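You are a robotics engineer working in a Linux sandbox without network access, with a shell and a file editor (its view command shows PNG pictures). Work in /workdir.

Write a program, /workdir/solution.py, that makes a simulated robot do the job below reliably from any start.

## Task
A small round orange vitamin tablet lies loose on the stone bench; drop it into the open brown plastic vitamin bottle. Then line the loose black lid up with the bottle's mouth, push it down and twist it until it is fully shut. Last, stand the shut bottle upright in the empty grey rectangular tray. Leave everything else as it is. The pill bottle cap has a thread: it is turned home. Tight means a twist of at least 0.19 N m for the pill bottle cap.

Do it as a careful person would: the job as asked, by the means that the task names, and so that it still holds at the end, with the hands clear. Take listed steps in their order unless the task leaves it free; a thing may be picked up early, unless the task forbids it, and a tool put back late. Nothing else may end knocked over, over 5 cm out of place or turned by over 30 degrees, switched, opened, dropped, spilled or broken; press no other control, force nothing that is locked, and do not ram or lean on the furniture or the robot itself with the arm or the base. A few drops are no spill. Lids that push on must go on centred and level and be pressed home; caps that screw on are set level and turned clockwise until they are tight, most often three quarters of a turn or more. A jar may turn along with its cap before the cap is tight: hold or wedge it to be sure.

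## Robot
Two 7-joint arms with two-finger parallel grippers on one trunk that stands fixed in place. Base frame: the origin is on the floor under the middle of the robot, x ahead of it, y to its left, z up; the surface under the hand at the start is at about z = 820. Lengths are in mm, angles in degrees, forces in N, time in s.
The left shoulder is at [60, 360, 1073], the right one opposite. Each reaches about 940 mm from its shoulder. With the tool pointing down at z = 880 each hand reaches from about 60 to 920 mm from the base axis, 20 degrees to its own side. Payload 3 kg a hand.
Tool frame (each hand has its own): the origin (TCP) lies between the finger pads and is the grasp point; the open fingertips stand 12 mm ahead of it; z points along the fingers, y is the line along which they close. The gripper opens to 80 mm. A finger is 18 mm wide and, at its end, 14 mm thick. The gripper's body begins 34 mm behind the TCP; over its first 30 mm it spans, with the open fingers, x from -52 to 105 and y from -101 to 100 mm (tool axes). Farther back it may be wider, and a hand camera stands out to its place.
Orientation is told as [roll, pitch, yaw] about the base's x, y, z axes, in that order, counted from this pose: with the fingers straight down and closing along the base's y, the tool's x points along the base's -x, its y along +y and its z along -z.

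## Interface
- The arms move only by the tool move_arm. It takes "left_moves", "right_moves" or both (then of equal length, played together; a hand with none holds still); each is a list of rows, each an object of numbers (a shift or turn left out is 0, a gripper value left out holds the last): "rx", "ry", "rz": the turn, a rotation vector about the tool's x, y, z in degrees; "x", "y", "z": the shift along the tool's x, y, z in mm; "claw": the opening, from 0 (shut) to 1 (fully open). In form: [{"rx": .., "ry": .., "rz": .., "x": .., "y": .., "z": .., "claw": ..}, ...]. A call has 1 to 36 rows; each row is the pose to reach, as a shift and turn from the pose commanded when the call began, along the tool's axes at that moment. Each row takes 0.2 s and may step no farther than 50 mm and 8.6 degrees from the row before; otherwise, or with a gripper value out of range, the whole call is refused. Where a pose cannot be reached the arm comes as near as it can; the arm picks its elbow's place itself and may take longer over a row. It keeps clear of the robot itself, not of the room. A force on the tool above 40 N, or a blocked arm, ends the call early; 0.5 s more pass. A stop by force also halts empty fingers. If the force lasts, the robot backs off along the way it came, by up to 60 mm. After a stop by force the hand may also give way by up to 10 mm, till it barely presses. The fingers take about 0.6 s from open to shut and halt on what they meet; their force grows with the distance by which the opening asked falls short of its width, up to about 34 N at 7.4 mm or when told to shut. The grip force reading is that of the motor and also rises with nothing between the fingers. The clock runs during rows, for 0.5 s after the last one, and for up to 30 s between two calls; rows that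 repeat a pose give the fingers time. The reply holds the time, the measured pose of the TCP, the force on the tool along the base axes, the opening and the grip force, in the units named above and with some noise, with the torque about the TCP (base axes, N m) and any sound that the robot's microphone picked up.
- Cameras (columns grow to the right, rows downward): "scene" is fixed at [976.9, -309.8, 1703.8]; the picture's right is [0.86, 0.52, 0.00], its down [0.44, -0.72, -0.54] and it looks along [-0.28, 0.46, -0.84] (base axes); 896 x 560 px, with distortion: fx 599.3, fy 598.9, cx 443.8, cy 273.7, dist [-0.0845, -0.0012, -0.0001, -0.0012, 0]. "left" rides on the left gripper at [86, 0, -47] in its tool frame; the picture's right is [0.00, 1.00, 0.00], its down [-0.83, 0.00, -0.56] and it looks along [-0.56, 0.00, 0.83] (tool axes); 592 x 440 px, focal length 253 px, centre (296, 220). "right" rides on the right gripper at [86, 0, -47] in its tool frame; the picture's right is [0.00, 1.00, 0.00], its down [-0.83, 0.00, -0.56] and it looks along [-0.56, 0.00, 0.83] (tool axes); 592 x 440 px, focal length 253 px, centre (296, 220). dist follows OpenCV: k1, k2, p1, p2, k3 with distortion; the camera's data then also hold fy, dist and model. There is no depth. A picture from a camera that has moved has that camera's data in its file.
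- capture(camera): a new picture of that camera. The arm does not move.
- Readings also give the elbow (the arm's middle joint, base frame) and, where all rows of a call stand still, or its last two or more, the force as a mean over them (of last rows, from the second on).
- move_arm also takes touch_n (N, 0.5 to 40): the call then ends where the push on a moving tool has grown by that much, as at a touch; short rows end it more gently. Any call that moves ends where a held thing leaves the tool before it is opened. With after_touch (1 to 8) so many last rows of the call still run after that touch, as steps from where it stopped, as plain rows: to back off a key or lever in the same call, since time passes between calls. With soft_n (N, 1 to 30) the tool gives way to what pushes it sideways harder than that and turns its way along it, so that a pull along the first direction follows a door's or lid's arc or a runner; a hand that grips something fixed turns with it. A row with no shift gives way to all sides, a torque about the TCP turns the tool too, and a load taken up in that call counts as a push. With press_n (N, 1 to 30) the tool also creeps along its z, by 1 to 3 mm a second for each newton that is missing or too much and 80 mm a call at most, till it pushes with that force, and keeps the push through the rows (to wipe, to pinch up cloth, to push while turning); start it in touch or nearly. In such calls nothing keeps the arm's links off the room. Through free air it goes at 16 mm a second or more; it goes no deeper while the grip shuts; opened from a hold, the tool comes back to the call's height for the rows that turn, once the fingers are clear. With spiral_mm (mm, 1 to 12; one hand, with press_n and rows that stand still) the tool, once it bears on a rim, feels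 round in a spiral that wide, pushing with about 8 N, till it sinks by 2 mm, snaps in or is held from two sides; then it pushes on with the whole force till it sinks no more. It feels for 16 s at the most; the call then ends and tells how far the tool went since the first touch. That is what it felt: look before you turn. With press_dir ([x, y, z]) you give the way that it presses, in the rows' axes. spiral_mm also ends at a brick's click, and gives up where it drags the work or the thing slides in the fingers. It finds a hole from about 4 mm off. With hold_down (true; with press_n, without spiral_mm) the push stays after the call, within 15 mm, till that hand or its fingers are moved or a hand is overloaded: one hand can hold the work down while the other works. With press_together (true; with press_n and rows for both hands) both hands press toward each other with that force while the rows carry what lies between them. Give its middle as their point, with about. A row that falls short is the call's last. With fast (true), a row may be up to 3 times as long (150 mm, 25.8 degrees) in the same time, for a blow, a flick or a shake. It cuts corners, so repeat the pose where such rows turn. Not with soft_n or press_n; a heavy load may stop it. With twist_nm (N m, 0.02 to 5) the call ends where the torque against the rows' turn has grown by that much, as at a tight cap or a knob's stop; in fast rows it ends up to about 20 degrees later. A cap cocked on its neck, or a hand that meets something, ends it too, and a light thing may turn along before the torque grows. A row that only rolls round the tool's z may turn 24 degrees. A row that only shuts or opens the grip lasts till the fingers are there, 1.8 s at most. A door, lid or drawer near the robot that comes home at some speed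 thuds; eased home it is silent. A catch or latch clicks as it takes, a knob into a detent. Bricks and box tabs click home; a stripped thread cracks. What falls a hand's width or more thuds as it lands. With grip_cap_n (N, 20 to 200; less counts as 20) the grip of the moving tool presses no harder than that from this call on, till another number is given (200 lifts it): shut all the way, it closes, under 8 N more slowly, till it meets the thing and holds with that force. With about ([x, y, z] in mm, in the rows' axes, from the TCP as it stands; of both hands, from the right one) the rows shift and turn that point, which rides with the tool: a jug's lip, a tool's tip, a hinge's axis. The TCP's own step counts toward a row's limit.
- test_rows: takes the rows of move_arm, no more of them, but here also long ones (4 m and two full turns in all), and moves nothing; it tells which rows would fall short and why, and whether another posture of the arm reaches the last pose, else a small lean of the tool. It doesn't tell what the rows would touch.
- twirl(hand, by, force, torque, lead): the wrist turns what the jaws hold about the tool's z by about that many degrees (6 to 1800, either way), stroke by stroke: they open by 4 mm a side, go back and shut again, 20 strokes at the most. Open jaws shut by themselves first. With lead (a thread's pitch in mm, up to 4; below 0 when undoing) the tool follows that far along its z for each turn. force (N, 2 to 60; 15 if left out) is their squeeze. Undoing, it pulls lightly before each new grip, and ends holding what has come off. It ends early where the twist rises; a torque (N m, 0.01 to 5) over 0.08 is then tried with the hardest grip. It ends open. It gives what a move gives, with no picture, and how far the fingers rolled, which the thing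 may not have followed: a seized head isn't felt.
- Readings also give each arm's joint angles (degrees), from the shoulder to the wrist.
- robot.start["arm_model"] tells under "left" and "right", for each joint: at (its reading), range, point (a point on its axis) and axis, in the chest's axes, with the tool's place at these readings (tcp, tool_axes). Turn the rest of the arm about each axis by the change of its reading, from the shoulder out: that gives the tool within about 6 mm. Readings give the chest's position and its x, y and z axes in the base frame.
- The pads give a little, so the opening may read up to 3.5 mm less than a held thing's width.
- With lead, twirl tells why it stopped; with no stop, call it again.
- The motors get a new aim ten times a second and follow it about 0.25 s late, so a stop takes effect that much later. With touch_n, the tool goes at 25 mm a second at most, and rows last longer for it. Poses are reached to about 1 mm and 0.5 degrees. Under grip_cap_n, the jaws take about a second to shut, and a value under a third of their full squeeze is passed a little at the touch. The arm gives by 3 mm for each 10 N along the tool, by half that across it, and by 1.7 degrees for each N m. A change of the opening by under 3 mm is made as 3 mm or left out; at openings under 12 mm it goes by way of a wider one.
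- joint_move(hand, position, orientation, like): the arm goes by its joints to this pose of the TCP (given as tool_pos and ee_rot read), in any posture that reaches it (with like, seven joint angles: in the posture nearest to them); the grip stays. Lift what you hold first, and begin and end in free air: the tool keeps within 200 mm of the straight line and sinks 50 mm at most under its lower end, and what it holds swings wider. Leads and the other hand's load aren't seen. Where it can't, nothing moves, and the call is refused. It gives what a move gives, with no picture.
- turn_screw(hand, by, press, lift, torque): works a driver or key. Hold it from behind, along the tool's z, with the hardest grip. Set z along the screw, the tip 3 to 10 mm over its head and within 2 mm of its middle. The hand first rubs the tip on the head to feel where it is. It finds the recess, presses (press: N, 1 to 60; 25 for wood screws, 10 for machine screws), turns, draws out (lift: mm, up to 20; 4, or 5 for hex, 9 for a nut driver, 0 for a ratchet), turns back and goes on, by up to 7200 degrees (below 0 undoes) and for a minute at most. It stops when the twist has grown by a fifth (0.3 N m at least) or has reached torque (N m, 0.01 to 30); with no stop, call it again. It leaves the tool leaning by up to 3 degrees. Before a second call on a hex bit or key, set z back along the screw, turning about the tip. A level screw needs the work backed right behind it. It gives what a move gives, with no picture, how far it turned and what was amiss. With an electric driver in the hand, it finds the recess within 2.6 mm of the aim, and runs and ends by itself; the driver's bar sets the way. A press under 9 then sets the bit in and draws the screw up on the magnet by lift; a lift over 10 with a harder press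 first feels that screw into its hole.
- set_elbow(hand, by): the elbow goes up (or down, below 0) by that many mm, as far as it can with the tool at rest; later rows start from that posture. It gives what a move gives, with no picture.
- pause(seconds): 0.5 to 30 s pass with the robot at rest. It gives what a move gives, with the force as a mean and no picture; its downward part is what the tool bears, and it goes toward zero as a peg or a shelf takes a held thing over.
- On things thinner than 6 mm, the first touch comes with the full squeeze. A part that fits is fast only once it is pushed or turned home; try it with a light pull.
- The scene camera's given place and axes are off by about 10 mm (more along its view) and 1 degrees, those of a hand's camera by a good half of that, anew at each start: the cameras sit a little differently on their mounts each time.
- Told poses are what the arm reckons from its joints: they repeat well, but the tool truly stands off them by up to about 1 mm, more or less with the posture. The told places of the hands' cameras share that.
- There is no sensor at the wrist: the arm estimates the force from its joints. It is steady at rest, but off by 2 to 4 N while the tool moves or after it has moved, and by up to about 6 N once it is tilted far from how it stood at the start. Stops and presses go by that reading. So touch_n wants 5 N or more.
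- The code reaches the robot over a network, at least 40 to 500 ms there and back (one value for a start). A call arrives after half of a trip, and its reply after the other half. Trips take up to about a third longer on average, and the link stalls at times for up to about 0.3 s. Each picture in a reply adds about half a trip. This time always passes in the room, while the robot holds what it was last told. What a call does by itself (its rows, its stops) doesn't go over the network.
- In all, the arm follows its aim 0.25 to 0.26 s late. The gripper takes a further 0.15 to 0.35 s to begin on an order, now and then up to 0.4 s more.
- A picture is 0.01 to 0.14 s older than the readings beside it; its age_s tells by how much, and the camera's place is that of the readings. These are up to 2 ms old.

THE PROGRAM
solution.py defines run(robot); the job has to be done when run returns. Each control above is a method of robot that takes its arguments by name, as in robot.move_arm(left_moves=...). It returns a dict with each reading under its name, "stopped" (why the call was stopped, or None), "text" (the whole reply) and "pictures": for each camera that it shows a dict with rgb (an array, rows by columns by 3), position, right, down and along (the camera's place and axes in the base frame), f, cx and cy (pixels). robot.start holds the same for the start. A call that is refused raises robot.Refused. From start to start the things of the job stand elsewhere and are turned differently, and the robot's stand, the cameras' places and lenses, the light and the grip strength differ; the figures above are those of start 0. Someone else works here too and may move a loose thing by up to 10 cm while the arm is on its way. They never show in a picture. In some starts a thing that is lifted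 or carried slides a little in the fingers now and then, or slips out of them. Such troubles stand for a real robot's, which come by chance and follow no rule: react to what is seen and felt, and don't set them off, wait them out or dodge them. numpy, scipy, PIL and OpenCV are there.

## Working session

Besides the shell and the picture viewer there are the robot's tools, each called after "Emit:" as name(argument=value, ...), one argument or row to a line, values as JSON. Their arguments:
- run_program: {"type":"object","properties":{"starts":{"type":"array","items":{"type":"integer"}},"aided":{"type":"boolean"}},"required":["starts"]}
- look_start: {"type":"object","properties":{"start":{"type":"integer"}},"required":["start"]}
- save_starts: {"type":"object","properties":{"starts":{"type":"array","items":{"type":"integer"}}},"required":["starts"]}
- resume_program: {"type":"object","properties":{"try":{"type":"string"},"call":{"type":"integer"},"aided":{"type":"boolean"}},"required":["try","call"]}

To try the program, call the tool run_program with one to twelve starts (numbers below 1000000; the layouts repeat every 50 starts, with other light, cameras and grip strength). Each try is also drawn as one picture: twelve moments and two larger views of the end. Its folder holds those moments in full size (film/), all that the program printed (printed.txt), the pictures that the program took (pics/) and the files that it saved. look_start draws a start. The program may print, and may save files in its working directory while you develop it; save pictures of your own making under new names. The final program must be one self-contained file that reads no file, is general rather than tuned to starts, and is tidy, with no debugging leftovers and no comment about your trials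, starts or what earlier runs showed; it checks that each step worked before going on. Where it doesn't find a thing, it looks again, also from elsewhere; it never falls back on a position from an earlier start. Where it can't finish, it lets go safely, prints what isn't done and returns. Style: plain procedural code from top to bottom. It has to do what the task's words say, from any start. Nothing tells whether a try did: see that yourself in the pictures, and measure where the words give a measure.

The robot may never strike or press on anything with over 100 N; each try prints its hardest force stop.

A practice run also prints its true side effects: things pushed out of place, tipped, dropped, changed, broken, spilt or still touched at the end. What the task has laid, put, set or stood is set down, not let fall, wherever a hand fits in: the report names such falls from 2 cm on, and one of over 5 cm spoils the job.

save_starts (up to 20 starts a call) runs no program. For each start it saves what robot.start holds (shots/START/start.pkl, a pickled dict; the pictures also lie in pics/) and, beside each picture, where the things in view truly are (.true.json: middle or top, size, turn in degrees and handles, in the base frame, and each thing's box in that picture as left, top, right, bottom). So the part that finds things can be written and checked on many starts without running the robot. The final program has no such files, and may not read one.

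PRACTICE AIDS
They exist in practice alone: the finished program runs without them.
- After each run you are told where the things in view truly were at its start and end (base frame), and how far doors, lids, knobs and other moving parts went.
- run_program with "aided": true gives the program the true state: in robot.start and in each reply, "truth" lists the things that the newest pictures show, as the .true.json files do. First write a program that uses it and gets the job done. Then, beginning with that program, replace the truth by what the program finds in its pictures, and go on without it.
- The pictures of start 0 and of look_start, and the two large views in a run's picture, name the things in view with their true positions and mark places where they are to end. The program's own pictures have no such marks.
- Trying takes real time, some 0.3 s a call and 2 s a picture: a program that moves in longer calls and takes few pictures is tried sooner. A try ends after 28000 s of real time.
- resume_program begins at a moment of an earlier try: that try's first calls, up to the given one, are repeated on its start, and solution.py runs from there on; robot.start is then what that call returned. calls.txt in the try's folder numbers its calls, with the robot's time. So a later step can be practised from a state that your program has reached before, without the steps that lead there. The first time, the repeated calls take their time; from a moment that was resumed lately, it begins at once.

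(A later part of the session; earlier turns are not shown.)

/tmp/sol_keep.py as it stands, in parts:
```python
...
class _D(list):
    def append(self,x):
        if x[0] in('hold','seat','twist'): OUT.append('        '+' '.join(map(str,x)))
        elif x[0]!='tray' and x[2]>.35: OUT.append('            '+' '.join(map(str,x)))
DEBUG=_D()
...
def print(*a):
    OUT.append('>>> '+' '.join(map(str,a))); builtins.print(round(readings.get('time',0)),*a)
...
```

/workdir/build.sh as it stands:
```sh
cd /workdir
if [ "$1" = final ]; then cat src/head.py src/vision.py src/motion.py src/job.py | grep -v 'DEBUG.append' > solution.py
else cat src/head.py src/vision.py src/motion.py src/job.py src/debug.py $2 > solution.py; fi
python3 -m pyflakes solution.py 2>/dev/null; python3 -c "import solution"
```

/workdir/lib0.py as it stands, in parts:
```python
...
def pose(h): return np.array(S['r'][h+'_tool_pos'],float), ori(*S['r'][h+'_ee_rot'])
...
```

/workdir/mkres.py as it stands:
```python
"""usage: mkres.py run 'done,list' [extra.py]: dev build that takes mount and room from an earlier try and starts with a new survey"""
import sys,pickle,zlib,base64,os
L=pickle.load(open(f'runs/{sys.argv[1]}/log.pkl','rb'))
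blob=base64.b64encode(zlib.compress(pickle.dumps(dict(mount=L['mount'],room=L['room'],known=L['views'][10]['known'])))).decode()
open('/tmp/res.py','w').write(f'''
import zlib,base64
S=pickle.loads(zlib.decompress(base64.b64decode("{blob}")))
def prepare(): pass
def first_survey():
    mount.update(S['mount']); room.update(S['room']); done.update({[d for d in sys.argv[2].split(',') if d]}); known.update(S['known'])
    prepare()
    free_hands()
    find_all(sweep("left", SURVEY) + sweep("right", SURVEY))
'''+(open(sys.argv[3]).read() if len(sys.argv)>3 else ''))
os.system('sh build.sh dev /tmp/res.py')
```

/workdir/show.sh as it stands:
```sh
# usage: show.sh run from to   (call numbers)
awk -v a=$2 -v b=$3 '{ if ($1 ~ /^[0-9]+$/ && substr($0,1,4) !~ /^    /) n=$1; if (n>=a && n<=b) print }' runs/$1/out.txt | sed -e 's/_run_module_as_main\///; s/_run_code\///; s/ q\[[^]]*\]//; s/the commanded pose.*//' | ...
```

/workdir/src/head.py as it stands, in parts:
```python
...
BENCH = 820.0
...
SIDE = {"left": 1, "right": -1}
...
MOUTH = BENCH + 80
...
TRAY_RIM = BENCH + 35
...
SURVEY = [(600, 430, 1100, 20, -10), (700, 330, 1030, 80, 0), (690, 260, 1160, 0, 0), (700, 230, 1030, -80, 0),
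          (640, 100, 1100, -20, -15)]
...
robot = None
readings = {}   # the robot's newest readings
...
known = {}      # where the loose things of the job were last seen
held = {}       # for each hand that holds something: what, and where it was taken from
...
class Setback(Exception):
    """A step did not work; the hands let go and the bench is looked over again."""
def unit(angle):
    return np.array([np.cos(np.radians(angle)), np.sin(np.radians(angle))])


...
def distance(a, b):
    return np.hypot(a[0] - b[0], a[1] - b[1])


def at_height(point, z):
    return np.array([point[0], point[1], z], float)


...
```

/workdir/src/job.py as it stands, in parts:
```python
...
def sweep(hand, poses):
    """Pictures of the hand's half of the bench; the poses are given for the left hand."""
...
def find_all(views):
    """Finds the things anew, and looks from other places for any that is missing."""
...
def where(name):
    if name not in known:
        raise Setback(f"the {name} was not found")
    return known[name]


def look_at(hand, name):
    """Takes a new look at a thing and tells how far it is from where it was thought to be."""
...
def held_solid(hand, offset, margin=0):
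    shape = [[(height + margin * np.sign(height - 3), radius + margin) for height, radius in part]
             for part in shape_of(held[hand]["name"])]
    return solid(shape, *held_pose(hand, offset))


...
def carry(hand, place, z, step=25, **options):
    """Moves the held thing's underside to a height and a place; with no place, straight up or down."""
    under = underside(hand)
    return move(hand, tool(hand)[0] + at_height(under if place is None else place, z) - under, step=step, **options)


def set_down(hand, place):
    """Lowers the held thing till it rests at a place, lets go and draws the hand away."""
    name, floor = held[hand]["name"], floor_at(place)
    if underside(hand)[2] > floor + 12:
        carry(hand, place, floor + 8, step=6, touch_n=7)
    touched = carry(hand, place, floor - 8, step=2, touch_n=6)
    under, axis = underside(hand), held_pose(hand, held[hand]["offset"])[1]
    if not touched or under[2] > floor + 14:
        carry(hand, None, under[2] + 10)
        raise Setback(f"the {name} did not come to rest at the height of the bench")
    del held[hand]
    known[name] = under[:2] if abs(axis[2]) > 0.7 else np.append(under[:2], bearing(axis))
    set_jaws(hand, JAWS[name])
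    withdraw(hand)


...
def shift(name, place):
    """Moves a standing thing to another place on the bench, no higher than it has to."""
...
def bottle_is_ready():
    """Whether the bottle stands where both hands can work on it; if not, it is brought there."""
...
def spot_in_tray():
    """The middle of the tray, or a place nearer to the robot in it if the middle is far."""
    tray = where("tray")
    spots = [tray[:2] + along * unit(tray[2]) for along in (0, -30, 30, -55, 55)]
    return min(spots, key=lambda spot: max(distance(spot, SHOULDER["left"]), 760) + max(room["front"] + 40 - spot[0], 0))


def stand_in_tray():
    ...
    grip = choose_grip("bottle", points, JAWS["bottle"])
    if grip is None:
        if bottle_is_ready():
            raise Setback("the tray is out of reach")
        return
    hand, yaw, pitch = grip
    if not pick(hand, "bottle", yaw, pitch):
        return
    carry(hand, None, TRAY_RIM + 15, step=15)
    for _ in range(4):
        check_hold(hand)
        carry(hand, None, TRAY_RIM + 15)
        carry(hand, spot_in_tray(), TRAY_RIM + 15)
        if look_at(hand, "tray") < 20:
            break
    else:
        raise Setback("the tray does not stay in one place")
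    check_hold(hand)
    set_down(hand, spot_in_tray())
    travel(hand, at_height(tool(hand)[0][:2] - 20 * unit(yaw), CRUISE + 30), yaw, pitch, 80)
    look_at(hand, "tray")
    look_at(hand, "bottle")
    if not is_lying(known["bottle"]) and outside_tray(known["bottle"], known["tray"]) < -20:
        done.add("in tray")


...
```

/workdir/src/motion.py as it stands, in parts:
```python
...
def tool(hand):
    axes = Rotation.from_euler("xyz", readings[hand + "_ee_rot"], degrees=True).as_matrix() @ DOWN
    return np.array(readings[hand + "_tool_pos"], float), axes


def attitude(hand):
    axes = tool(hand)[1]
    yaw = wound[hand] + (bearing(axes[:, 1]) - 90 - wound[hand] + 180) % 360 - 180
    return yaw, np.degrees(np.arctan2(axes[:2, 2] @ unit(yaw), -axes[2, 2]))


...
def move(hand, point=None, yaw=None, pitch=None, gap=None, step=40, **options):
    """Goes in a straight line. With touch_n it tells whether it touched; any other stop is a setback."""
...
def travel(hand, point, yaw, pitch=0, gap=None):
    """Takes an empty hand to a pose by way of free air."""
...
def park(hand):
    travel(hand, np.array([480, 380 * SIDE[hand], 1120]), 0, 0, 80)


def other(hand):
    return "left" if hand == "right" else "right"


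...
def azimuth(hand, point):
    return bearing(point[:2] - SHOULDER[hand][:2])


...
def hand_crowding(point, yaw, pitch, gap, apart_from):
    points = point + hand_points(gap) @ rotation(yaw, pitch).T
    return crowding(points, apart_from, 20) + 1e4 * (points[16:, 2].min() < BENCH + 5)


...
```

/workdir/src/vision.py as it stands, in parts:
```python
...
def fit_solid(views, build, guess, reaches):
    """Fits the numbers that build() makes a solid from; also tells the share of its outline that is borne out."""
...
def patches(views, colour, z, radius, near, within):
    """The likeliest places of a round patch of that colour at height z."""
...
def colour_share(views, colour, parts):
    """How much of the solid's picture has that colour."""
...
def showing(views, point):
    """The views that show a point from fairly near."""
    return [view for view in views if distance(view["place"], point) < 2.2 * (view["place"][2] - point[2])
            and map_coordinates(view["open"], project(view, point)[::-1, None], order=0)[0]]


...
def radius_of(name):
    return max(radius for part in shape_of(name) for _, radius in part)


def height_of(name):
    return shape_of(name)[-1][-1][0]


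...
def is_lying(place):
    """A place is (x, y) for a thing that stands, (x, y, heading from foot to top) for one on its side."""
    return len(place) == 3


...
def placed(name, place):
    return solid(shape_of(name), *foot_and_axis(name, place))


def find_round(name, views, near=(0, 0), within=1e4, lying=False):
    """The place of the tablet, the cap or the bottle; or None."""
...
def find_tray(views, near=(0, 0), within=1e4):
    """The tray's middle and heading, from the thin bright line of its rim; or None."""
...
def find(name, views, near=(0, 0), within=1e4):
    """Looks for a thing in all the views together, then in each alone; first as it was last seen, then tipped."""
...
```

Emit:
resume_program(
  try="013_start54",
  call=69,
)

```text
start 54: the program ran to its end; ended at 348 s after 135 calls; force stops 0; side effects: none; picture: runs/017_start54/film.png
truly, at the start (base frame, mm): chewable tablet middle [767.0, -217.0, 823.0], turned -91.0 degrees; pill bottle middle [585.0, -114.0, 860.0], turned -100.0 degrees; unit2 drawer3 in tray top [694.0, 490.0, 824.0], turned -93.0 degrees; pill bottle cap middle [680.0, 130.0, 828.0], turned 90.0 degrees; drawer tray middle [694.0, 490.0, 837.0], turned -93.0 degrees; wax pot middle [910.0, 150.0, 856.0], turned -90.0 degrees; wax spatula middle [910.0, 240.0, 821.0], turned 93.0 degrees; bangle middle [912.0, 352.0, 831.0], turned 90.0 degrees; ring middle [888.0, 409.0, 828.0], turned 90.0 degrees; trinket dish middle [910.0, 380.0, 829.0], turned 94.0 degrees
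truly, at the end (base frame, mm): pill bottle middle [706.0, 491.0, 864.0], turned -118.0 degrees; unit2 drawer3 in tray top [694.0, 490.0, 824.0], turned -94.0 degrees; pill bottle cap middle [706.0, 491.0, 899.0], turned -163.0 degrees; drawer tray middle [694.0, 490.0, 837.0], turned -94.0 degrees
truly, parts that move: cosmetics fridge door turns from 0 (shut) to 110 (open) degrees: 0 at the start, 0 to 0 on the way, 0 at the end; face care drawer slides from 0 (shut) to 390 (open) mm: 0 at the start, 0 to 0 on the way, 0 at the end; ultrasonic start button slides from 0 (shut) to 3 (open) mm: -0 at the start, -0 to -0 on the way, -0 at the end; hand care drawer slides from 0 (shut) to 390 (open) mm: 0 at the start, 0 to 0 on the way, 0 at the end; wax heat dial turns from 0 (shut) to 160 (open) degrees: 0 at the start, 0 to 0 on the way, 0 at the end; steamer switch turns from -10 (shut) to 10 (open) degrees: -10 at the start, -10 to -10 on the way, -10 at the end; steamer lid turns from 0 (shut) to 105 (open) degrees: -0 at the start, -0 to -0 on the way, -0 at the end; mask drawer slides from 0 (shut) to 390 (open) mm: 0 at the start, 0 to 0 on the way, 0 at the end
348 The shut bottle stands in the tray with the tablet in it.
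```

```bash
cd /workdir && grep -v "^            " runs/017_start54/out.txt | sed -e 's/_run_module_as_main\///; s/_run_code\///; s/the commanded pose.*//' | sed -n '30,100p;150,175p' | cut -c1-175
```

```text
        find cap in 1 -> [614.1  24.4]
 26  154.1 put_cap_on/home_in/travel l [613.9, 23.5, 873.4] [-31.   0.] F[0.1, 0.0, -1.2] w53.8 g0.2 q[ 33  31  -2 105   2  44  -1] 
 27 view 11 left
        find cap in 1 -> [614.2  24.7]
 28 view 12 left
 29  155.9 pick/home_in/travel l [614.1, 25.4, 928.5] [-30.  -0.] F[-0.2, 1.8, -1.1] w53.8 g0.0 q[ 33  26  -2 104   2  50   0] 
 30 view 13 left
        find cap in 1 -> [613.9  24.3]
 31  157.4 pick/home_in/travel l [614.3, 24.5, 873.6] [-30.   0.] F[0.1, -2.0, -1.8] w53.8 g0.1 q[ 33  31  -2 105   2  44   0] 
 32 view 14 left
        find cap in 1 -> [614.   24.4]
 33  159.6 tip_up/pick/close_on l [590.9, 37.7, 871.1] [-30.  34.] F[-0.9, 0.1, 0.3] w53.8 g0.1 q[ 33  26  -2 132   2 -12   0] 
 34  161.9 tip_up/pick/close_on l [608.2, 27.7, 841.1] [-30.  34.] F[-1.5, 1.5, 1.7] w53.8 g0.1 q[ 33  33  -1 127   2 -13   1] 
 35  164.9 close_on/grasp/set_jaws l [607.7, 27.7, 840.8] [-30.  34.] F[0.8, 0.4, 0.1] w36.2 g20.3 q[ 33  33  -2 127   2 -14   1] 
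 36  166.8 put_cap_on/tip_up l [607.6, 27.8, 860.6] [-30.  34.] F[-0.4, 1.6, -0.1] w36.2 g20.0 q[ 34  30  -2 128   2 -12   0] 
 37  171.6 put_cap_on/tip_up l [634.0, 42.2, 861.1] [ 40. -51.] F[-0.9, -3.6, -2.7] w36.2 g20.4 q[21 52 -5 74 44 90 42] 
 38  172.6 tip_up/set_down/carry l [632.8, 43.1, 855.3] [ 40. -51.] F[0.3, -1.3, -2.8] w36.2 g20.0 q[22 52 -7 75 46 90 40] 
 39  174.9 tip_up/set_down/carry l [633.4, 43.1, 845.8] [ 40. -51.] F[-0.3, -2.3, -1.7] w36.2 g20.8 q[22 54 -6 74 46 89 40] ["stopped in row 8 (left hand): the force on the to
 40  176.3 tip_up/set_down/set_jaws l [633.3, 42.2, 846.0] [ 40. -51.] F[-0.8, -2.4, -2.5] w54.4 g0.0 q[22 54 -6 74 46 89 40] 
 41  178.0 set_down/withdraw/back_off l [674.9, 77.2, 890.1] [ 40. -51.] F[0.1, -1.5, -5.0] w54.4 g0.0 q[17 57 -7 61 44 98 43] 
 42  179.2 tip_up/set_down/withdraw l [675.1, 77.5, 950.3] [ 40. -51.] F[-0.7, -2.7, -3.6] w54.4 g0.0 q[ 17  52  -6  61  43 102  47] 
 43  182.0 tip_up/set_down/withdraw l [675.5, 77.2, 1010.0] [15. -0.] F[-0.4, 0.3, -2.2] w54.4 g0.0 q[ 39  27 -17  92   9  63  34] 
 44  185.0 home_in/park/travel l [478.3, 379.1, 1120.9] [0. 0.] F[-0.6, 0.6, -1.2] w80.0 g0.1 q[ 30 -28 -28 136 -14  70  10] 
 45  188.4 pick/home_in/travel r [622.2, 33.3, 999.5] [40.  0.] F[-0.2, -0.1, -0.6] w54.1 g0.0 q[22 29 15 90 -8 62  0] 
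 46  189.6 pick/home_in/travel r [621.4, 33.1, 941.3] [40.  0.] F[1.0, -0.1, -0.7] w54.1 g0.1 q[23 32 15 93 -9 56  0] 
 47 view 15 right
        find cap in 1 -> [627.9  32.5  40.3]
 48  191.8 pick/home_in/travel r [625.6, 30.6, 886.5] [40. -0.] F[0.6, 0.5, -1.2] w54.1 g0.1 q[ 23  37  14  94 -11  50   1] 
 49 view 16 right
        find cap in 1 -> [ 627.7   32.3 -138.8]
 50  194.8 tip_up/pick/close_on r [604.5, 13.0, 878.0] [40. 34.] F[-1.1, -0.1, -0.5] w54.1 g0.0 q[ 24  30   8 124 -15  -7   5] 
 51  197.0 tip_up/pick/close_on r [620.3, 26.1, 848.5] [40. 34.] F[-1.5, 0.4, -0.3] w54.1 g0.0 q[ 25  36   7 118 -15  -8   5] 
 52  199.1 close_on/grasp/set_jaws r [620.2, 26.1, 848.6] [40. 34.] F[-1.5, 0.3, -0.3] w36.2 g17.3 q[ 25  36   7 118 -15  -8   5] 
 53  200.2 put_cap_on/tip_up r [620.0, 26.1, 860.4] [40. 34.] F[-1.5, 0.8, -1.3] w36.2 g17.4 q[ 25  35   7 119 -15  -8   5] 
 54  205.5 put_cap_on/tip_up r [630.5, 62.9, 861.3] [-47. -51.] F[-1.9, -0.3, 0.1] w36.2 g17.1 q[18 55 10 71 41 77 55] 
 55  206.9 tip_up/set_down/carry r [630.2, 63.7, 847.7] [-47. -51.] F[-2.2, -1.0, 0.9] w36.2 g16.9 q[19 57 10 70 41 76 55] 
 56  209.0 tip_up/set_down/carry r [630.1, 63.6, 839.4] [-47. -51.] F[-1.5, -1.2, 1.0] w36.2 g17.2 q[18 58 10 70 41 76 54] ["stopped in row 7 (right hand): the force on the to
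 57  210.2 tip_up/set_down/set_jaws r [630.0, 63.6, 839.4] [-47. -51.] F[-1.6, -1.2, 0.7] w54.1 g0.0 q[18 58 10 70 41 76 54] 
 58  211.8 set_down/withdraw/back_off r [666.5, 23.1, 883.9] [-47. -51.] F[-2.6, -0.1, 0.1] w54.1 g0.1 q[15 58  9 63 39 84 56] 
 59  213.1 tip_up/set_down/withdraw r [666.5, 23.6, 944.3] [-47. -51.] F[-1.5, -0.2, -0.1] w54.1 g0.0 q[14 53 10 64 39 87 59] 
 60  215.9 tip_up/set_down/withdraw r [666.7, 24.5, 1009.4] [-22.   0.] F[0.1, 0.2, -0.7] w54.1 g0.0 q[34 34 -3 79  1 68 54] 
 61  219.3 home_in/park/travel r [478.8, -380.1, 1119.2] [0. 0.] F[0.9, 0.3, -0.8] w80.0 g0.1 q[ 18 -26 -18 137  -8  68   4] 
 62  222.1 put_cap_on/home_in/travel l [624.0, 70.3, 999.6] [-27.   0.] F[0.0, -1.3, -0.6] w54.1 g0.0 q[ 45  20 -19 104   7  57  -5] 
 63  223.4 put_cap_on/home_in/travel l [623.9, 70.4, 928.0] [-27.   0.] F[-0.2, 0.5, 0.1] w54.1 g0.0 q[ 43  25 -17 108  10  49  -6] 
 64 view 17 left
        find cap in 1 -> [623.4  70.7]
 65  224.9 put_cap_on/home_in/travel l [623.0, 70.5, 874.7] [-27.  -0.] F[1.2, 0.7, -0.6] w54.1 g0.1 q[ 42  30 -16 108  11  43  -7] 
 66 view 18 left
        find cap in 1 -> [623.5  70.7]
 67 view 19 left
 68  227.6 put_cap_on/close_on l [623.7, 70.9, 838.0] [-27.  -0.] F[-0.7, -0.8, -1.5] w54.1 g0.0 q[ 41  34 -15 108  13  40  -8] 
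 69  229.7 close_on/grasp/set_jaws l [623.6, 70.8, 837.9] [-27.  -0.] F[-0.7, -0.8, -1.5] w36.5 g17.1 q[ 41  34 -15 108  13  40  -8] 
 70  231.5 put_cap_on/carry l [622.9, 71.5, 932.7] [-27.  -0.] F[-1.4, -1.4, -0.6] w36.5 g17.9 q[ 44  24 -18 108  10  50  -6] 
 71  234.7 put_cap_on/seat_cap/over_mouth l [679.1, -110.2, 965.2] [66. -0.] F[-0.4, 0.4, -0.1] w36.5 g17.2 q[ 51  54 -26  56  22  74  95] 
 72 view 20 left
        hold [ 0.  -0.  17.9  0. ] [-0.2  0.3] 1.0 [-0.1  0.3 17.8  0.3] 1.0
 73 view 21 left
        find bottle in 1 -> [ 680.  -109.5]
 74  237.1 put_cap_on/seat_cap/settle l [680.6, -109.5, 921.3] [67.  0.] F[0.6, -0.2, 0.4] w36.5 g17.3 q[ 51  56 -25  57  22  71  96] 
 75  239.8 put_cap_on/seat_cap l [680.8, -109.3, 908.3] [67. -0.] F[-0.8, -0.9, -0.1] w36.5 g17.1 q[ 52  58 -27  58  25  69  95] ["stopped in row 10 (left hand): the force on 
        seat [ 0.5  0.2 -9.7]
 76  241.3 put_cap_on/screw_on/set_jaws l [680.8, -109.4, 908.3] [67. -0.] F[-1.0, -1.0, -0.2] w36.2 g33.5 q[ 52  58 -27  58  25  69  95] 
 77  249.1 put_cap_on/screw_on l [682.5, -110.8, 905.3] [163.  -1.] F[-0.3, 1.0, 19.1] w36.2 g33.8 q[  27   56   18   59  -16   67 -153] 
 78  250.3 put_cap_on/screw_on/unload l [681.9, -109.7, 905.5] [-197.   -1.] F[1.1, 0.0, 3.8] w36.2 g33.6 q[  27   56   18   59  -16   67 -153] 
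 79  252.2 put_cap_on/screw_on/set_jaws l [682.1, -109.1, 905.6] [-197.   -1.] F[0.5, 1.5, -0.7] w64.3 g0.0 q[  27   56   18   59  -16   67 -154] 
 80  253.6 put_cap_on/screw_on/back_off l [680.4, -108.7, 953.2] [-197.   -0.] F[-0.4, -0.2, -1.3] w64.3 g0.0 q[  27   53   19   57  -16   72 -154] 
 81 view 22 left
        find bottle in 1 -> [ 682.3 -109.2]
 82  255.3 tighten_cap/travel l [680.4, -108.7, 999.5] [-197.    0.] F[0.1, 0.2, -1.5] w64.3 g0.0 q[  27   52   19   51  -15   78 -154] 
 83  259.3 tighten_cap/travel l [682.3, -109.1, 1000.4] [-74.   0.] F[-0.6, 0.1, 0.5] w64.3 g0.2 q[ 36  51   3  51  -2  78 -36] 
 84  260.3 tighten_cap/travel l [682.8, -109.3, 964.0] [-74.   0.] F[-1.4, -0.8, -1.3] w64.3 g0.1 q[ 36  52   3  54  -2  73 -36] 
122 view 27 left
        hold [ 0.4 -0.  57.9  0. ] [0.5 0.7] 0.4 [  8.8  -3.2 108.7 -21.1] 0.32
123  328.0 stand_in_tray/carry l [694.4, -109.2, 927.9] [-13.   0.] F[0.0, -0.8, -2.7] w41.3 g19.5 q[38 57 -2 51  2 72 23] 
124  333.6 stand_in_tray/carry l [691.1, 489.7, 926.8] [-13.   0.] F[0.4, -0.7, -2.1] w41.0 g20.0 q[  2  26 -15 105   9  50 -30] 
125 view 28 left
        find tray in 1 -> [706. 490. 177.]
126 view 29 left
        hold [ 0.4 -0.  57.9  0. ] [1.9 1.6] 0.24 [ -3.8   0.1 115.  -13.6] 0.24
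127  337.6 stand_in_tray/set_down/carry l [706.7, 490.6, 890.0] [-13.   0.] F[-0.8, 0.2, -2.8] w41.0 g19.9 q[  1  32 -14 102  11  47 -31] 
128  339.3 stand_in_tray/set_down/carry l [707.1, 490.4, 885.3] [-13.   0.] F[-0.6, -0.9, 0.2] w41.0 g19.5 q[  1  33 -14 102  11  47 -31] ["stopped in row 5 (left hand): the f
129  340.5 stand_in_tray/set_down/set_jaws l [707.1, 490.4, 885.3] [-13.   0.] F[-0.7, -0.8, 0.0] w64.0 g0.1 q[  1  33 -14 102  11  47 -31] 
130  341.9 set_down/withdraw/back_off l [706.3, 490.3, 930.4] [-13.   0.] F[1.0, 0.1, -0.6] w64.0 g0.1 q[  2  29 -15 101   9  51 -30] 
131  343.1 stand_in_tray/set_down/withdraw l [706.1, 489.7, 991.0] [-13.   0.] F[-2.5, 0.4, -2.1] w64.0 g0.1 q[  2  24 -15  99   7  58 -28] 
132  344.4 stand_in_tray/travel l [686.6, 494.2, 1029.5] [-13.   0.] F[0.3, -1.5, -1.5] w80.0 g0.0 q[  2  18 -16 101   6  61 -28] 
133 view 30 left
        find tray in 1 -> [694.  490.  175.5]
134 view 31 left
        find bottle in 1 -> [706.9 490.6]
135  347.8 free_hands/park/travel l [479.9, 380.4, 1120.8] [-0. -0.] F[-0.8, 0.1, -0.3] w80.0 g0.0 q[  7 -24  -9 136  -4  68   0] 
>>> The shut bottle stands in the tray with the tablet in it.
```

```bash
cd /workdir && python3 - <<'EOF'
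def sub(s,old,new):
    assert s.count(old)==1,(old,s.count(old)); return s.replace(old,new)
def between(s,a,b,new):
    i=s.index(a); j=s.index(b,i); return s[:i]+new+s[j:]
s=open('src/job.py').read()
s=between(s,'    carry(hand, None, TRAY_RIM + 15, step=15)\n','    set_down(hand, spot_in_tray())','''    carry(hand, None, TRAY_RIM + 24, step=15)
    for _ in range(4):
        tray = known["tray"]
        carry(hand, spot_in_tray(), TRAY_RIM + 24)
        if look_at(hand, "tray") < 20:
            known["tray"] = tray
            break
    else:
        raise Setback("the tray does not stay in one place")
''')
s=sub(s,"under[2] > floor + 14","under[2] > floor + 22")
open('src/job.py','w').write(s)
EOF
cat > /tmp/k.py <<'EOF'
HEADS=[0,100,200,290]
def topple(head):
    b=known['bottle']; h='left' if b[1]>-60 else 'right'; park(other(h)); yaw=azimuth(h,b)
    travel(h,at_height(b-50*unit(head),905),yaw,0,0)
    move(h,at_height(b+25*unit(head),905),yaw,0,step=10)
    move(h,at_height(tool(h)[0],1000),yaw,0,80); park(h)
_stand=stand_in_tray
def stand_in_tray():
    if HEADS and not is_lying(where('bottle')):
        if not bottle_is_ready(): return
        print('topple',HEADS[0],known['bottle']); topple(HEADS.pop(0)); find_all(sweep("left", SURVEY) + sweep("right", SURVEY)); print('found',known.get('bottle'))
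    else: _stand()
EOF
python3 mkres.py 013_start55 "tablet in,cap on,cap tight" /tmp/k.py; grep -n "home_in/park/travel r" runs/013_start55/out.txt | cut -c1-80
```

```text
67: 44   70.3 home_in/park/travel r [480.5, -380.6, 1119.9] [0. 0.] F[0.3, 0.3, 
152: 97  165.0 home_in/park/travel r [479.3, -379.4, 1119.9] [ 0. -0.] F[0.8, 1.
```

Emit:
resume_program(
  try="013_start55",
  call=97,
)

```text
start 55: the program ran to its end; ended at 933 s after 392 calls; force stops 0; side effects: none; picture: runs/018_start55/film.png
truly, at the start (base frame, mm): chewable tablet middle [573.0, -390.0, 823.0], turned 158.0 degrees; pill bottle middle [632.0, -110.0, 860.0], turned -63.0 degrees; unit2 drawer3 in tray top [669.0, 255.0, 824.0], turned 51.0 degrees; pill bottle cap middle [680.0, 80.0, 828.0], turned 90.0 degrees; drawer tray middle [669.0, 255.0, 837.0], turned 51.0 degrees
truly, at the end (base frame, mm): pill bottle middle [686.0, 242.0, 864.0], turned 26.0 degrees; unit2 drawer3 in tray top [669.0, 255.0, 824.0], turned 51.0 degrees; pill bottle cap middle [686.0, 242.0, 899.0], turned -15.0 degrees; drawer tray middle [669.0, 255.0, 837.0], turned 51.0 degrees
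truly, parts that move: cosmetics fridge door turns from 0 (shut) to 110 (open) degrees: 0 at the start, 0 to 0 on the way, 0 at the end; face care drawer slides from 0 (shut) to 390 (open) mm: 0 at the start, 0 to 0 on the way, 0 at the end; steamer switch turns from -10 (shut) to 10 (open) degrees: -10 at the start, -10 to -10 on the way, -10 at the end; ultrasonic start button slides from 0 (shut) to 3 (open) mm: -0 at the start, -0 to -0 on the way, -0 at the end; lipstick drawer slides from 0 (shut) to 390 (open) mm: 0 at the start, 0 to 0 on the way, 0 at the end; hand care drawer slides from 0 (shut) to 390 (open) mm: 0 at the start, 0 to 0 on the way, 0 at the end; wax heat dial turns from 0 (shut) to 160 (open) degrees: 0 at the start, 0 to 0 on the way, 0 at the end; mask drawer slides from 0 (shut) to 390 (open) mm: 0 at the start, 0 to 0 on the way, 0 at the end
199 topple 0 [635.1 -98.8]
240 found [668.1   1.9  16.9]
311 Setback: the left hand fell short of where it was sent
321 While putting it back: the left hand fell short of where it was sent
322 While drawing back: the left hand fell short of where it was sent
406 topple 100 [662.6  -0.6]
448 found [582.9  26.6]
498 topple 200 [627.7 -35.3]
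540 found [575.   17.2 180.8]
591 topple 290 [628.4 -35.3]
633 found [ 602.5 -115.1  295.3]
661 ['stopped in row 6 (right hand): the held thing left the tool; the commanded pose is now the measured one']
661 Setback: the bottle slipped out of the fingers
709 Setback: the bottle is not where it was
759 Setback: the bottle is not where it was
809 Setback: the bottle is not where it was
933 The shut bottle stands in the tray with the tablet in it.
```

```bash
cd /workdir && cat > sh2.sh <<'EOF'
awk -v a=$2 -v b=$3 '{ if ($1 ~ /^[0-9]+$/ && substr($0,1,4) !~ /^    / && $2 != "view") t=$2; if (t>=a && t<=b) print }' runs/$1/out.txt | grep -v "sweep/" | sed -e 's/_run_module_as_main\///; s/_run_code\///; s/the commanded pose.*//; s/ F\[[^]]*\]//' | cut -c1-${4:-175}
EOF
sh sh2.sh 018_start55 238 330 330 | grep -v "^            " | grep -v view; echo; sh sh2.sh 018_start55 633 860 150 | grep -v "^            [^b]" | awk '!(/^            b/ && $NF==1 && $(NF-2)<0.4)' | uniq | head -120
```

```text
        find tray in 10 -> [668. 256. 141.]
        find bottle in 10 -> [668.1   1.9  16.9]
>>> found [668.1   1.9  16.9]
 49  251.1 home_in/park/travel r [479.7, -379.5, 1120.3] [0. 0.] w79.6 g0.0 q[-42 -30  34 136  17  70 -18] 
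 50  256.1 pick/home_in/travel l [685.1, 7.2, 1000.0] [-163.   -0.] w64.0 g0.0 q[   8   37   28   80  -18   67 -124] 
 51  257.4 pick/home_in/travel l [683.9, 6.0, 933.2] [-163.   -0.] w64.0 g0.0 q[   9   41   27   83  -20   61 -122] 
        find bottle in 1 -> [666.7   2.   19.7]
 53  262.7 pick/home_in/travel l [681.1, 8.1, 877.7] [-163.    0.] w64.0 g0.0 q[   9   45   26   86  -22   54 -122] 
        find bottle in 1 -> [667.1   1.7  20.3]
 55  267.2 tip_up/pick/close_on l [684.8, 8.4, 878.3] [-163.    4.] w64.0 g0.0 q[   8   48   27   81  -19   60 -124] 
 56  269.5 tip_up/pick/close_on l [682.8, 6.9, 841.1] [-163.    4.] w64.0 g0.1 q[   9   51   26   81  -20   56 -124] 
 57  271.5 close_on/grasp/set_jaws l [682.8, 7.0, 841.1] [-163.    4.] w41.4 g18.5 q[   9   51   26   81  -20   56 -124] 
 58  273.6 stand_in_tray/stand_in_tray/tip_up l [682.2, 6.8, 928.4] [-163.    4.] w41.2 g17.9 q[   8   43   28   80  -18   64 -125] 
 59  277.8 stand_in_tray/stand_in_tray/tip_up l [671.6, 2.9, 928.0] [-71. -32.] w41.2 g18.8 q[ 36  74   2  19 -21 113 -38] ['left hand out of reach, approached as far as the arm can: row 17 (row 17: the arm is stretched; short by 1.0 mm and 5.0 degrees)']
 60  278.7 stand_in_tray/stand_in_tray/tip_up l [670.7, 3.4, 928.2] [-70. -32.] w41.2 g17.9 q[ 36  72   3  23 -21 112 -36] ['left hand out of reach, approached as far as the arm can: row 1 (row 1: the arm is stretched; short by 1.0 mm and 5.0 degrees)']
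 61  281.6 tip_up/set_down/carry l [656.9, 13.8, 878.9] [-70. -32.] w41.2 g18.4 q[ 29  60  12  53 -27  97 -28] 
 62  283.5 tip_up/set_down/carry l [657.6, 13.2, 869.9] [-70. -32.] w41.2 g18.4 q[ 29  61  12  52 -27  96 -28] ["stopped in row 7 (left hand): the force on the tool changed by as much as was asked; 
 63  284.9 tip_up/set_down/set_jaws l [657.1, 13.8, 869.8] [-70. -32.] w64.2 g0.1 q[ 29  60  12  53 -27  96 -28] 
 64  286.6 set_down/withdraw/back_off l [663.5, -8.3, 907.7] [-70. -32.] w64.2 g0.1 q[ 38  69  -3  31 -16 106 -35] 
 65  287.8 tip_up/set_down/withdraw l [645.5, 2.7, 967.9] [-70. -32.] w64.2 g0.0 q[ 38  54  -2  50 -16 104 -34] 
 66  289.7 pick/home_in/travel l [658.4, 15.0, 932.4] [-70.  -0.] w64.2 g0.1 q[ 26  33   5  92  -3  55 -38] 
        find bottle in 1 -> [660.   22.2 103.2]
 68  294.1 pick/home_in/travel l [656.1, 37.9, 931.2] [-77.  -0.] w64.2 g0.1 q[ 23  31   6  96  -4  54 -46] 
        find bottle in 1 -> [660.   22.3 103.1]
 70  297.5 pick/home_in/travel l [656.3, 38.1, 877.9] [-77.   0.] w64.2 g0.1 q[ 25  35   4  97  -3  47 -47] 
        find bottle in 1 -> [659.9  22.4 102.8]
 72  301.0 tip_up/pick/close_on l [655.8, 40.6, 877.8] [-77.   4.] w64.2 g0.0 q[ 22  34   6 100   0  43 -49] 
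 73  303.3 tip_up/pick/close_on l [656.1, 37.9, 841.8] [-76.   4.] w64.2 g0.1 q[ 23  38   6  99  -1  40 -49] 
 74  305.7 close_on/grasp/set_jaws l [656.2, 38.0, 841.9] [-76.   4.] w41.2 g18.3 q[ 23  38   6  99  -1  40 -49] 
 75  307.9 stand_in_tray/stand_in_tray/tip_up l [655.9, 37.6, 929.4] [-76.   4.] w41.2 g17.8 q[ 22  30   6  99  -1  49 -48] 
 76  311.0 stand_in_tray/stand_in_tray/tip_up l [657.1, 23.2, 928.5] [-24. -31.] w41.2 g18.2 q[ 29  70  -2  26   4 115   5] ['left hand out of reach, approached as far as the arm can: row 12 (row 12: the arm is stretched; short by 3.0 mm and 6.0 degrees)']
>>> Setback: the left hand fell short of where it was sent
 77  312.1 free_hands/carry l [657.3, 23.0, 928.6] [-24. -31.] w41.2 g18.0 q[ 29  71  -2  24   4 116   5] 
 78  313.1 free_hands/carry l [647.2, 28.4, 927.9] [-24. -30.] w41.2 g18.2 q[ 28  57   0  48   2 105   5] 
 79  316.0 free_hands/set_down/carry l [646.3, 29.3, 877.3] [-24. -31.] w41.2 g18.2 q[28 59  0 52  2 99  5] 
 80  318.3 free_hands/set_down/carry l [647.3, 28.1, 867.9] [-24. -30.] w41.2 g17.9 q[28 60  0 52  2 98  5] ["stopped in row 9 (left hand): the force on the tool changed by as much as was asked; 
 81  319.6 free_hands/set_down/set_jaws l [647.2, 28.6, 868.0] [-24. -31.] w64.2 g0.1 q[28 60  0 51  2 99  5] 
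 82  320.8 set_down/withdraw/back_off l [660.2, 23.3, 894.2] [-24. -31.] w64.2 g0.1 q[ 28  68   0  33   2 109   5] ['left hand out of reach, approached as far as the arm can: row 3 (row 3: the arm is stretched; short by 15.0 mm and 0.0 degrees)']
>>> While putting it back: the left hand fell short of where it was sent
 83  321.6 free_hands/withdraw/back_off l [660.9, 22.7, 896.7] [-24. -31.] w64.2 g0.1 q[ 28  72   1  26   1 112   5] ['left hand out of reach, approached as far as the arm can: row 1 (row 1: the arm is stretched; short by 13.0 mm and 0.0 degrees)']
>>> While drawing back: the left hand fell short of where it was sent

238 view 71 right
        find tray in 10 -> [668. 256. 141.]
            bottle [ 611.9 -138.7] 0.41 0.1 1
            bottle [ 602.6 -115.   294.3] 0.72 0.23 5
            bottle [ 602.5 -115.1  295.3] 0.76 0.23 5
        find bottle in 10 -> [ 602.5 -115.1  295.3]
>>> found [ 602.5 -115.1  295.3]
239  646.2 pick/home_in/travel r [610.0, -129.1, 999.8] [115.  -0.] w63.6 g0.1 q[-43  36  75 111 -39  64 -67] 
240  647.4 pick/home_in/travel r [608.7, -130.2, 931.5] [115.   0.] w63.6 g0.1 q[-39  41  68 114 -46  58 -64] 
241 view 72 right
            bottle [ 601.9 -114.9  295.2] 0.8 0.14 1
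            bottle [ 600.9 -113.9  475.5] 0.47 0.14 1
            bottle [ 601.9 -114.9  295.2] 0.84 0.14 1
            bottle [ 600.9 -113.9  475.3] 0.45 0.14 1
            bottle [ 601.9 -114.9  295.2] 0.81 0.14 1
            bottle [ 601.5 -113.8  476.4] 0.47 0.14 1
        find bottle in 1 -> [ 601.9 -114.9  295.2]
242  650.9 pick/home_in/travel r [609.3, -129.0, 878.3] [115.   0.] w63.6 g0.1 q[-34  45  62 114 -51  54 -61] 
243 view 73 right
            bottle [ 601.8 -115.   295.3] 0.9 0.12 1
            bottle [ 601.8 -115.   295.1] 0.89 0.12 1
            bottle [ 601.8 -115.   295.3] 0.89 0.12 1
        find bottle in 1 -> [ 601.8 -115.   295.3]
244  654.5 tip_up/pick/close_on r [609.7, -131.8, 877.4] [115.   4.] w63.6 g0.1 q[-37  47  64 114 -49  53 -63] 
245  656.7 tip_up/pick/close_on r [608.3, -129.8, 842.2] [115.   4.] w63.6 g0.2 q[-34  50  59 114 -52  50 -62] 
246  659.0 close_on/grasp/set_jaws r [608.3, -129.9, 842.2] [115.   4.] w41.2 g18.7 q[-34  50  59 114 -52  50 -62] 
247  660.8 stand_in_tray/stand_in_tray/tip_up r [607.9, -130.3, 926.7] [115.   4.] w31.8 g0.0 q[-40  43  69 114 -44  57 -65] ['stopped in row 6 (right
>>> Setback: the bottle slipped out of the fingers
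248  662.2 free_hands/withdraw/set_jaws r [607.9, -130.1, 926.3] [115.   4.] w56.4 g0.1 q[-40  43  69 114 -44  57 -65] 
249  663.6 free_hands/withdraw/back_off r [609.1, -133.1, 971.2] [115.   4.] w56.4 g0.1 q[-44  40  74 113 -40  61 -68] 
250  664.9 free_hands/withdraw r [608.6, -133.3, 1031.7] [115.   4.] w56.4 g0.1 q[-47  37  80 110 -36  67 -69] 
251  668.7 free_hands/park/travel r [480.7, -379.7, 1119.7] [-0.  0.] w79.6 g0.1 q[-125   38  132  135  -28   75   22] 
253 view 74 left
255 view 75 left
257 view 76 left
259 view 77 left
261 view 78 left
264 view 79 right
266 view 80 right
268 view 81 right
270 view 82 right
272 view 83 right
        find tray in 10 -> [668. 256. 141.]
            bottle [ 616.1 -152. ] 0.43 0.12 1
        find bottle in 10 -> [ 616.1 -152. ]
273  703.6 home_in/park/travel r [481.1, -380.9, 1119.8] [0. 0.] w79.6 g0.1 q[-123   40  130  134  -30   76   23] 
274  707.6 pick/home_in/travel l [619.5, -151.0, 997.5] [-26.   0.] w63.6 g0.3 q[ 18  51  42  62 -33  77  30] 
275  708.6 pick/home_in/travel l [616.2, -151.6, 994.2] [-26.  -0.] w63.6 g0.1 q[ 18  51  42  63 -32  77  30] 
276 view 84 left
        find bottle in 1 -> None
>>> Setback: the bottle is not where it was
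277  713.5 free_hands/park/travel l [616.2, -152.0, 999.4] [-26.  -0.] w63.6 g0.1 q[ 18  51  42  63 -32  77  30] 
278  717.3 free_hands/park/travel l [481.7, 381.7, 1118.1] [-0. -0.] w79.6 g0.0 q[-36 -28  29 136  14  69 -15] 
279  718.3 free_hands/park/travel l [481.1, 379.3, 1119.4] [0. 0.] w79.6 g0.0 q[-36 -28  29 136  14  70 -15] 
281 view 85 left
283 view 86 left
285 view 87 left
287 view 88 left
289 view 89 left
292 view 90 right
294 view 91 right
296 view 92 right
298 view 93 right
300 view 94 right
        find tray in 10 -> [668. 256. 141.]
            bottle [ 616.3 -152.5] 0.43 0.12 1
        find bottle in 10 -> [ 616.3 -152.5]
301  753.8 home_in/park/travel r [480.8, -379.9, 1120.1] [ 0. -0.] w79.6 g0.0 q[-116   45  127  134  -35   80   27] 
302  757.9 pick/home_in/travel l [616.6, -152.6, 999.7] [-26.   0.] w63.6 g0.0 q[ 17  52  44  62 -34  78  30] 
303  759.1 pick/home_in/travel l [616.6, -152.0, 994.2] [-26.   0.] w63.6 g0.1 q[ 17  52  44  64 -34  77  31] 
304 view 95 left
        find bottle in 1 -> None
>>> Setback: the bottle is not where it was
305  763.6 free_hands/park/travel l [616.5, -152.0, 1000.0] [-26.   0.] w63.6 g0.0 q[ 17  52  44  63 -34  77  30] 
306  767.4 free_hands/park/travel l [478.8, 380.1, 1120.5] [0. 0.] w79.6 g0.0 q[-41 -30  33 136  17  70 -17] 
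308 view 96 left
310 view 97 left
312 view 98 left
314 view 99 left
316 view 100 left
319 view 101 right
321 view 102 right
323 view 103 right
325 view 104 right
327 view 105 right
        find tray in 10 -> [668. 256. 141.]
            bottle [ 616.4 -152.9] 0.45 0.11 1
        find bottle in 10 -> [ 616.4 -152.9]
328  803.8 home_in/park/travel r [480.1, -380.7, 1120.1] [0. 0.] w79.6 g0.0 q[-113   49  125  134  -39   82   30] 
329  807.7 pick/home_in/travel l [615.1, -152.8, 998.6] [-26.   0.] w63.6 g0.0 q[ 16  53  48  63 -37  78  32] 
330  808.8 pick/home_in/travel l [616.3, -153.1, 993.7] [-26.  -0.] w63.6 g0.1 q[ 16  53  48  63 -37  78  32] 
331 view 106 left
        find bottle in 1 -> None
>>> Setback: the bottle is not where it was
332  813.5 free_hands/park/travel l [616.4, -152.8, 1000.3] [-26.  -0.] w63.6 g0.1 q[ 16  53  48  62 -37  79  31] 
333  817.3 free_hands/park/travel l [480.0, 380.7, 1120.0] [-0.  0.] w79.6 g0.1 q[-45 -31  37 136  19  71 -19] 
335 view 107 left
337 view 108 left
339 view 109 left
341 view 110 left
343 view 111 left
346 view 112 right
348 view 113 right
350 view 114 right
352 view 115 right
354 view 116 right
        find tray in 10 -> [668. 256. 141.]
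            bottle [ 617.2 -152. ] 0.41 0.12 1
            bottle [ 608.8 -133.4  294.8] 0.65 0.23 6
            bottle [ 608.5 -133.7  296.1] 0.73 0.23 6
        find bottle in 10 -> [ 608.5 -133.7  296.1]
```

```bash
cd /workdir && cat > ed.py <<'EOF'
def sub(s,old,new):
    assert s.count(old)==1,(old,s.count(old)); return s.replace(old,new)
def between(s,a,b,new):
    i=s.index(a); j=s.index(b,i) if b else len(s); return s[:i]+new+s[j:]
class F:
    def __init__(s,n): s.p=f'/workdir/src/{n}.py'; s.t=open(s.p).read()
    def sub(s,a,b): s.t=sub(s.t,a,b); return s
    def between(s,a,b,c): s.t=between(s.t,a,b,c); return s
    def save(s): open(s.p,'w').write(s.t)
EOF
python3 - <<'EOF'
from ed import F
v=F('vision')
v.between('def find_round(','def find_tray','''def find_round(name, views, near, within, lying):
    """By how much the best fit of the tablet, the cap or the bottle passes muster, and its place or None."""
    colour, least_colour, least_share = {"tablet": ("orange", 0.35, 0.75), "cap": ("black", 0.5, 0.7),
                                         "bottle": ("brown", 0.07 if "cap on" in done else 0.2, 0.42)}[name]
    z = BENCH + (radius_of(name) if lying else min(height_of(name) - 2, 55))
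    reaches = (16, 12, 6, 3) if lying else (12, 6, 3) if name == "bottle" else (6, 3)
    places = [np.array(near[:2], float)] + patches(views, colour, z, radius_of(name), near, within)
    if name == "bottle":
        places += patches(views, "dark", z if lying else MOUTH, 17, near, within)
    margin, best = 0, None
    for place in places:
        some = showing(views, at_height(place, z))
        guesses = [(*place, heading + sum(near[2:])) for heading in range(0, 360, 45)] if lying else [place]
        for guess in guesses if some else []:
            if colour_share(some, colour, placed(name, np.array(guess))) < least_colour / 2:
                continue
            found, share = fit_solid(some, lambda numbers: placed(name, numbers), guess, reaches)
            DEBUG.append((name, found.round(1), round(share, 2), round(colour_share(some, colour, placed(name, found)), 2), len(some)))
            if share - least_share > margin and colour_share(some, colour, placed(name, found)) > least_colour:
                margin, best = share - least_share, found
    return margin, best


''')
v.between('def find(name, views',None,'''def find(name, views, near=(0, 0), within=1e4):
    """Looks for a thing in all the views together, then in each alone; in doubt, also as if it had been tipped."""
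    for group in [views] + [[view] for view in reversed(views) if len(views) > 1]:
        if name == "tray":
            place = find_tray(group, near, within)
        else:
            margin, place = find_round(name, group, near, within, is_lying(near))
            if margin < 0.15 and name != "tablet":
                tipped_margin, tipped_place = find_round(name, group, near, within, not is_lying(near))
                place = tipped_place if tipped_margin > margin + 0.05 else place
        if place is not None:
            return place
    return None
''').save()
m=F('motion')
m.sub('''    if np.linalg.norm(point - tool(hand)[0]) > 12:
''','''    if np.linalg.norm(point - tool(hand)[0]) > 12 or np.abs(goal - attitude(hand)).max() > 10:
''')
m.sub('''    travel(hand, np.array([480, 380 * SIDE[hand], 1120]), 0, 0, 80)
''','''    """Takes an empty hand out of the way, and brings its elbow back if that has wandered round."""
    point = [480.0, 380.0 * SIDE[hand], 1120.0]
    travel(hand, np.array(point), 0, 0, 80)
    if abs(readings[hand + "_joint angles"][0]) > 60:
        readings.update(robot.joint_move(hand=hand, position=point, orientation=[0, 0, 0], like=EASY_POSTURE))
''').save()
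h=F('head')
h.sub('''JAWS =''','''EASY_POSTURE = [0, -24, 0, 136, 0, 68, 0]
JAWS =''').save()
j=F('job')
j.between('    way = np.linspace([*tool(hand)[0][:2], yaw, pitch]','    set_down(hand, np.array(spot','''    corners = [[*tool(hand)[0][:2], yaw, pitch], [*point[:2], new_yaw, 0], [*point[:2], new_yaw, pitch - tipping]]
    way = np.vstack([np.linspace(corners[0], corners[1], 10), np.linspace(corners[1], corners[2], 5)])
    swing = np.linalg.norm(np.vstack(held_solid(hand, held[hand]["offset"])) - tool(hand)[0], axis=1).max()
    z = min(BENCH + swing + np.array((12, 35, 65, 100)), key=lambda z: z + sum(
        hand_crowding(at_height(pose, z), *pose[2:], JAWS[name], []) for pose in way))
    for pose in corners:
        move(hand, at_height(pose, z), *pose[2:], step=20)
''').save()
EOF
cat > /tmp/k.py <<'EOF'
HEADS=[0,60,150,240,300,20]
def topple(head):
    b=known['bottle']; h='left' if b[1]>-60 else 'right'; park(other(h)); yaw=azimuth(h,b)
    travel(h,at_height(b-50*unit(head),895),yaw,0,0)
    move(h,at_height(b+25*unit(head),895),yaw,0,step=10)
    move(h,at_height(tool(h)[0],1000),yaw,0,80); park(h)
_stand=stand_in_tray
def stand_in_tray():
    if HEADS and not is_lying(where('bottle')):
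        if distance(known['bottle'],(690,-80))>10: shift('bottle',np.array([690.,-80.])); return
        print('topple',HEADS[0],known['bottle']); topple(HEADS.pop(0)); find_all(sweep("left", SURVEY[3:]) + sweep("right", SURVEY[2:]) if 0 else sweep("left", SURVEY) + sweep("right", SURVEY)); print('found',known.get('bottle'))
    else: _stand()
EOF
python3 mkres.py 013_start55 "tablet in,cap on,cap tight" /tmp/k.py; grep -n "668.7" runs/018_start55/calls.txt
```

```text
348:348 668.7 s move_arm
```

Emit:
resume_program(
  try="013_start55",
  call=97,
)

```text
start 55: the program ran to its end; ended at 891 s after 412 calls; force stops 0; side effects: none; picture: runs/019_start55/film.png
truly, at the start (base frame, mm): chewable tablet middle [573.0, -390.0, 823.0], turned 158.0 degrees; pill bottle middle [632.0, -110.0, 860.0], turned -63.0 degrees; unit2 drawer3 in tray top [669.0, 255.0, 824.0], turned 51.0 degrees; pill bottle cap middle [680.0, 80.0, 828.0], turned 90.0 degrees; drawer tray middle [669.0, 255.0, 837.0], turned 51.0 degrees
truly, at the end (base frame, mm): pill bottle middle [668.0, 256.0, 864.0], turned -156.0 degrees; pill bottle cap middle [668.0, 256.0, 899.0], turned 163.0 degrees; drawer tray middle [669.0, 255.0, 837.0], turned 51.0 degrees
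truly, parts that move: hand care drawer slides from 0 (shut) to 390 (open) mm: 0 at the start, 0 to 0 on the way, 0 at the end; lipstick drawer slides from 0 (shut) to 390 (open) mm: 0 at the start, 0 to 0 on the way, 0 at the end; ultrasonic start button slides from 0 (shut) to 3 (open) mm: -0 at the start, -0 to -0 on the way, -0 at the end; wax heat dial turns from 0 (shut) to 160 (open) degrees: 0 at the start, 0 to 0 on the way, 0 at the end; cosmetics fridge door turns from 0 (shut) to 110 (open) degrees: 0 at the start, 0 to 0 on the way, 0 at the end; face care drawer slides from 0 (shut) to 390 (open) mm: 0 at the start, 0 to 0 on the way, 0 at the end; steamer switch turns from -10 (shut) to 10 (open) degrees: -10 at the start, -10 to -10 on the way, -10 at the end; foot care drawer slides from 0 (shut) to 390 (open) mm: 0 at the start, 0 to 0 on the way, 0 at the end
219 topple 0 [690.5 -79.7]
260 found [737.7 -74.9]
282 topple 60 [691. -81.]
322 found [724.  -45.2]
343 topple 150 [690.6 -80.2]
384 found [647.8 -56.1]
404 topple 240 [690.9 -79.6]
446 found [ 661.4 -121. ]
468 topple 300 [690.9 -79.7]
514 found [ 717.5 -127.2]
535 topple 20 [690.3 -79.7]
577 found [773.7 -89.6  31.6]
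598 Setback: the bottle is not where it was
660 Setback: the bottle is not where it was
774 ['stopped in row 4 (left hand): the held thing left the tool; the commanded pose is now the measured one']
774 Setback: the left hand was stopped: stopped in row 4 (left hand): the held thing left the tool; the commanded pose is now the measured one
775 While putting it back: the bottle slipped out of the fingers
891 The shut bottle stands in the tray with the tablet in it.
```

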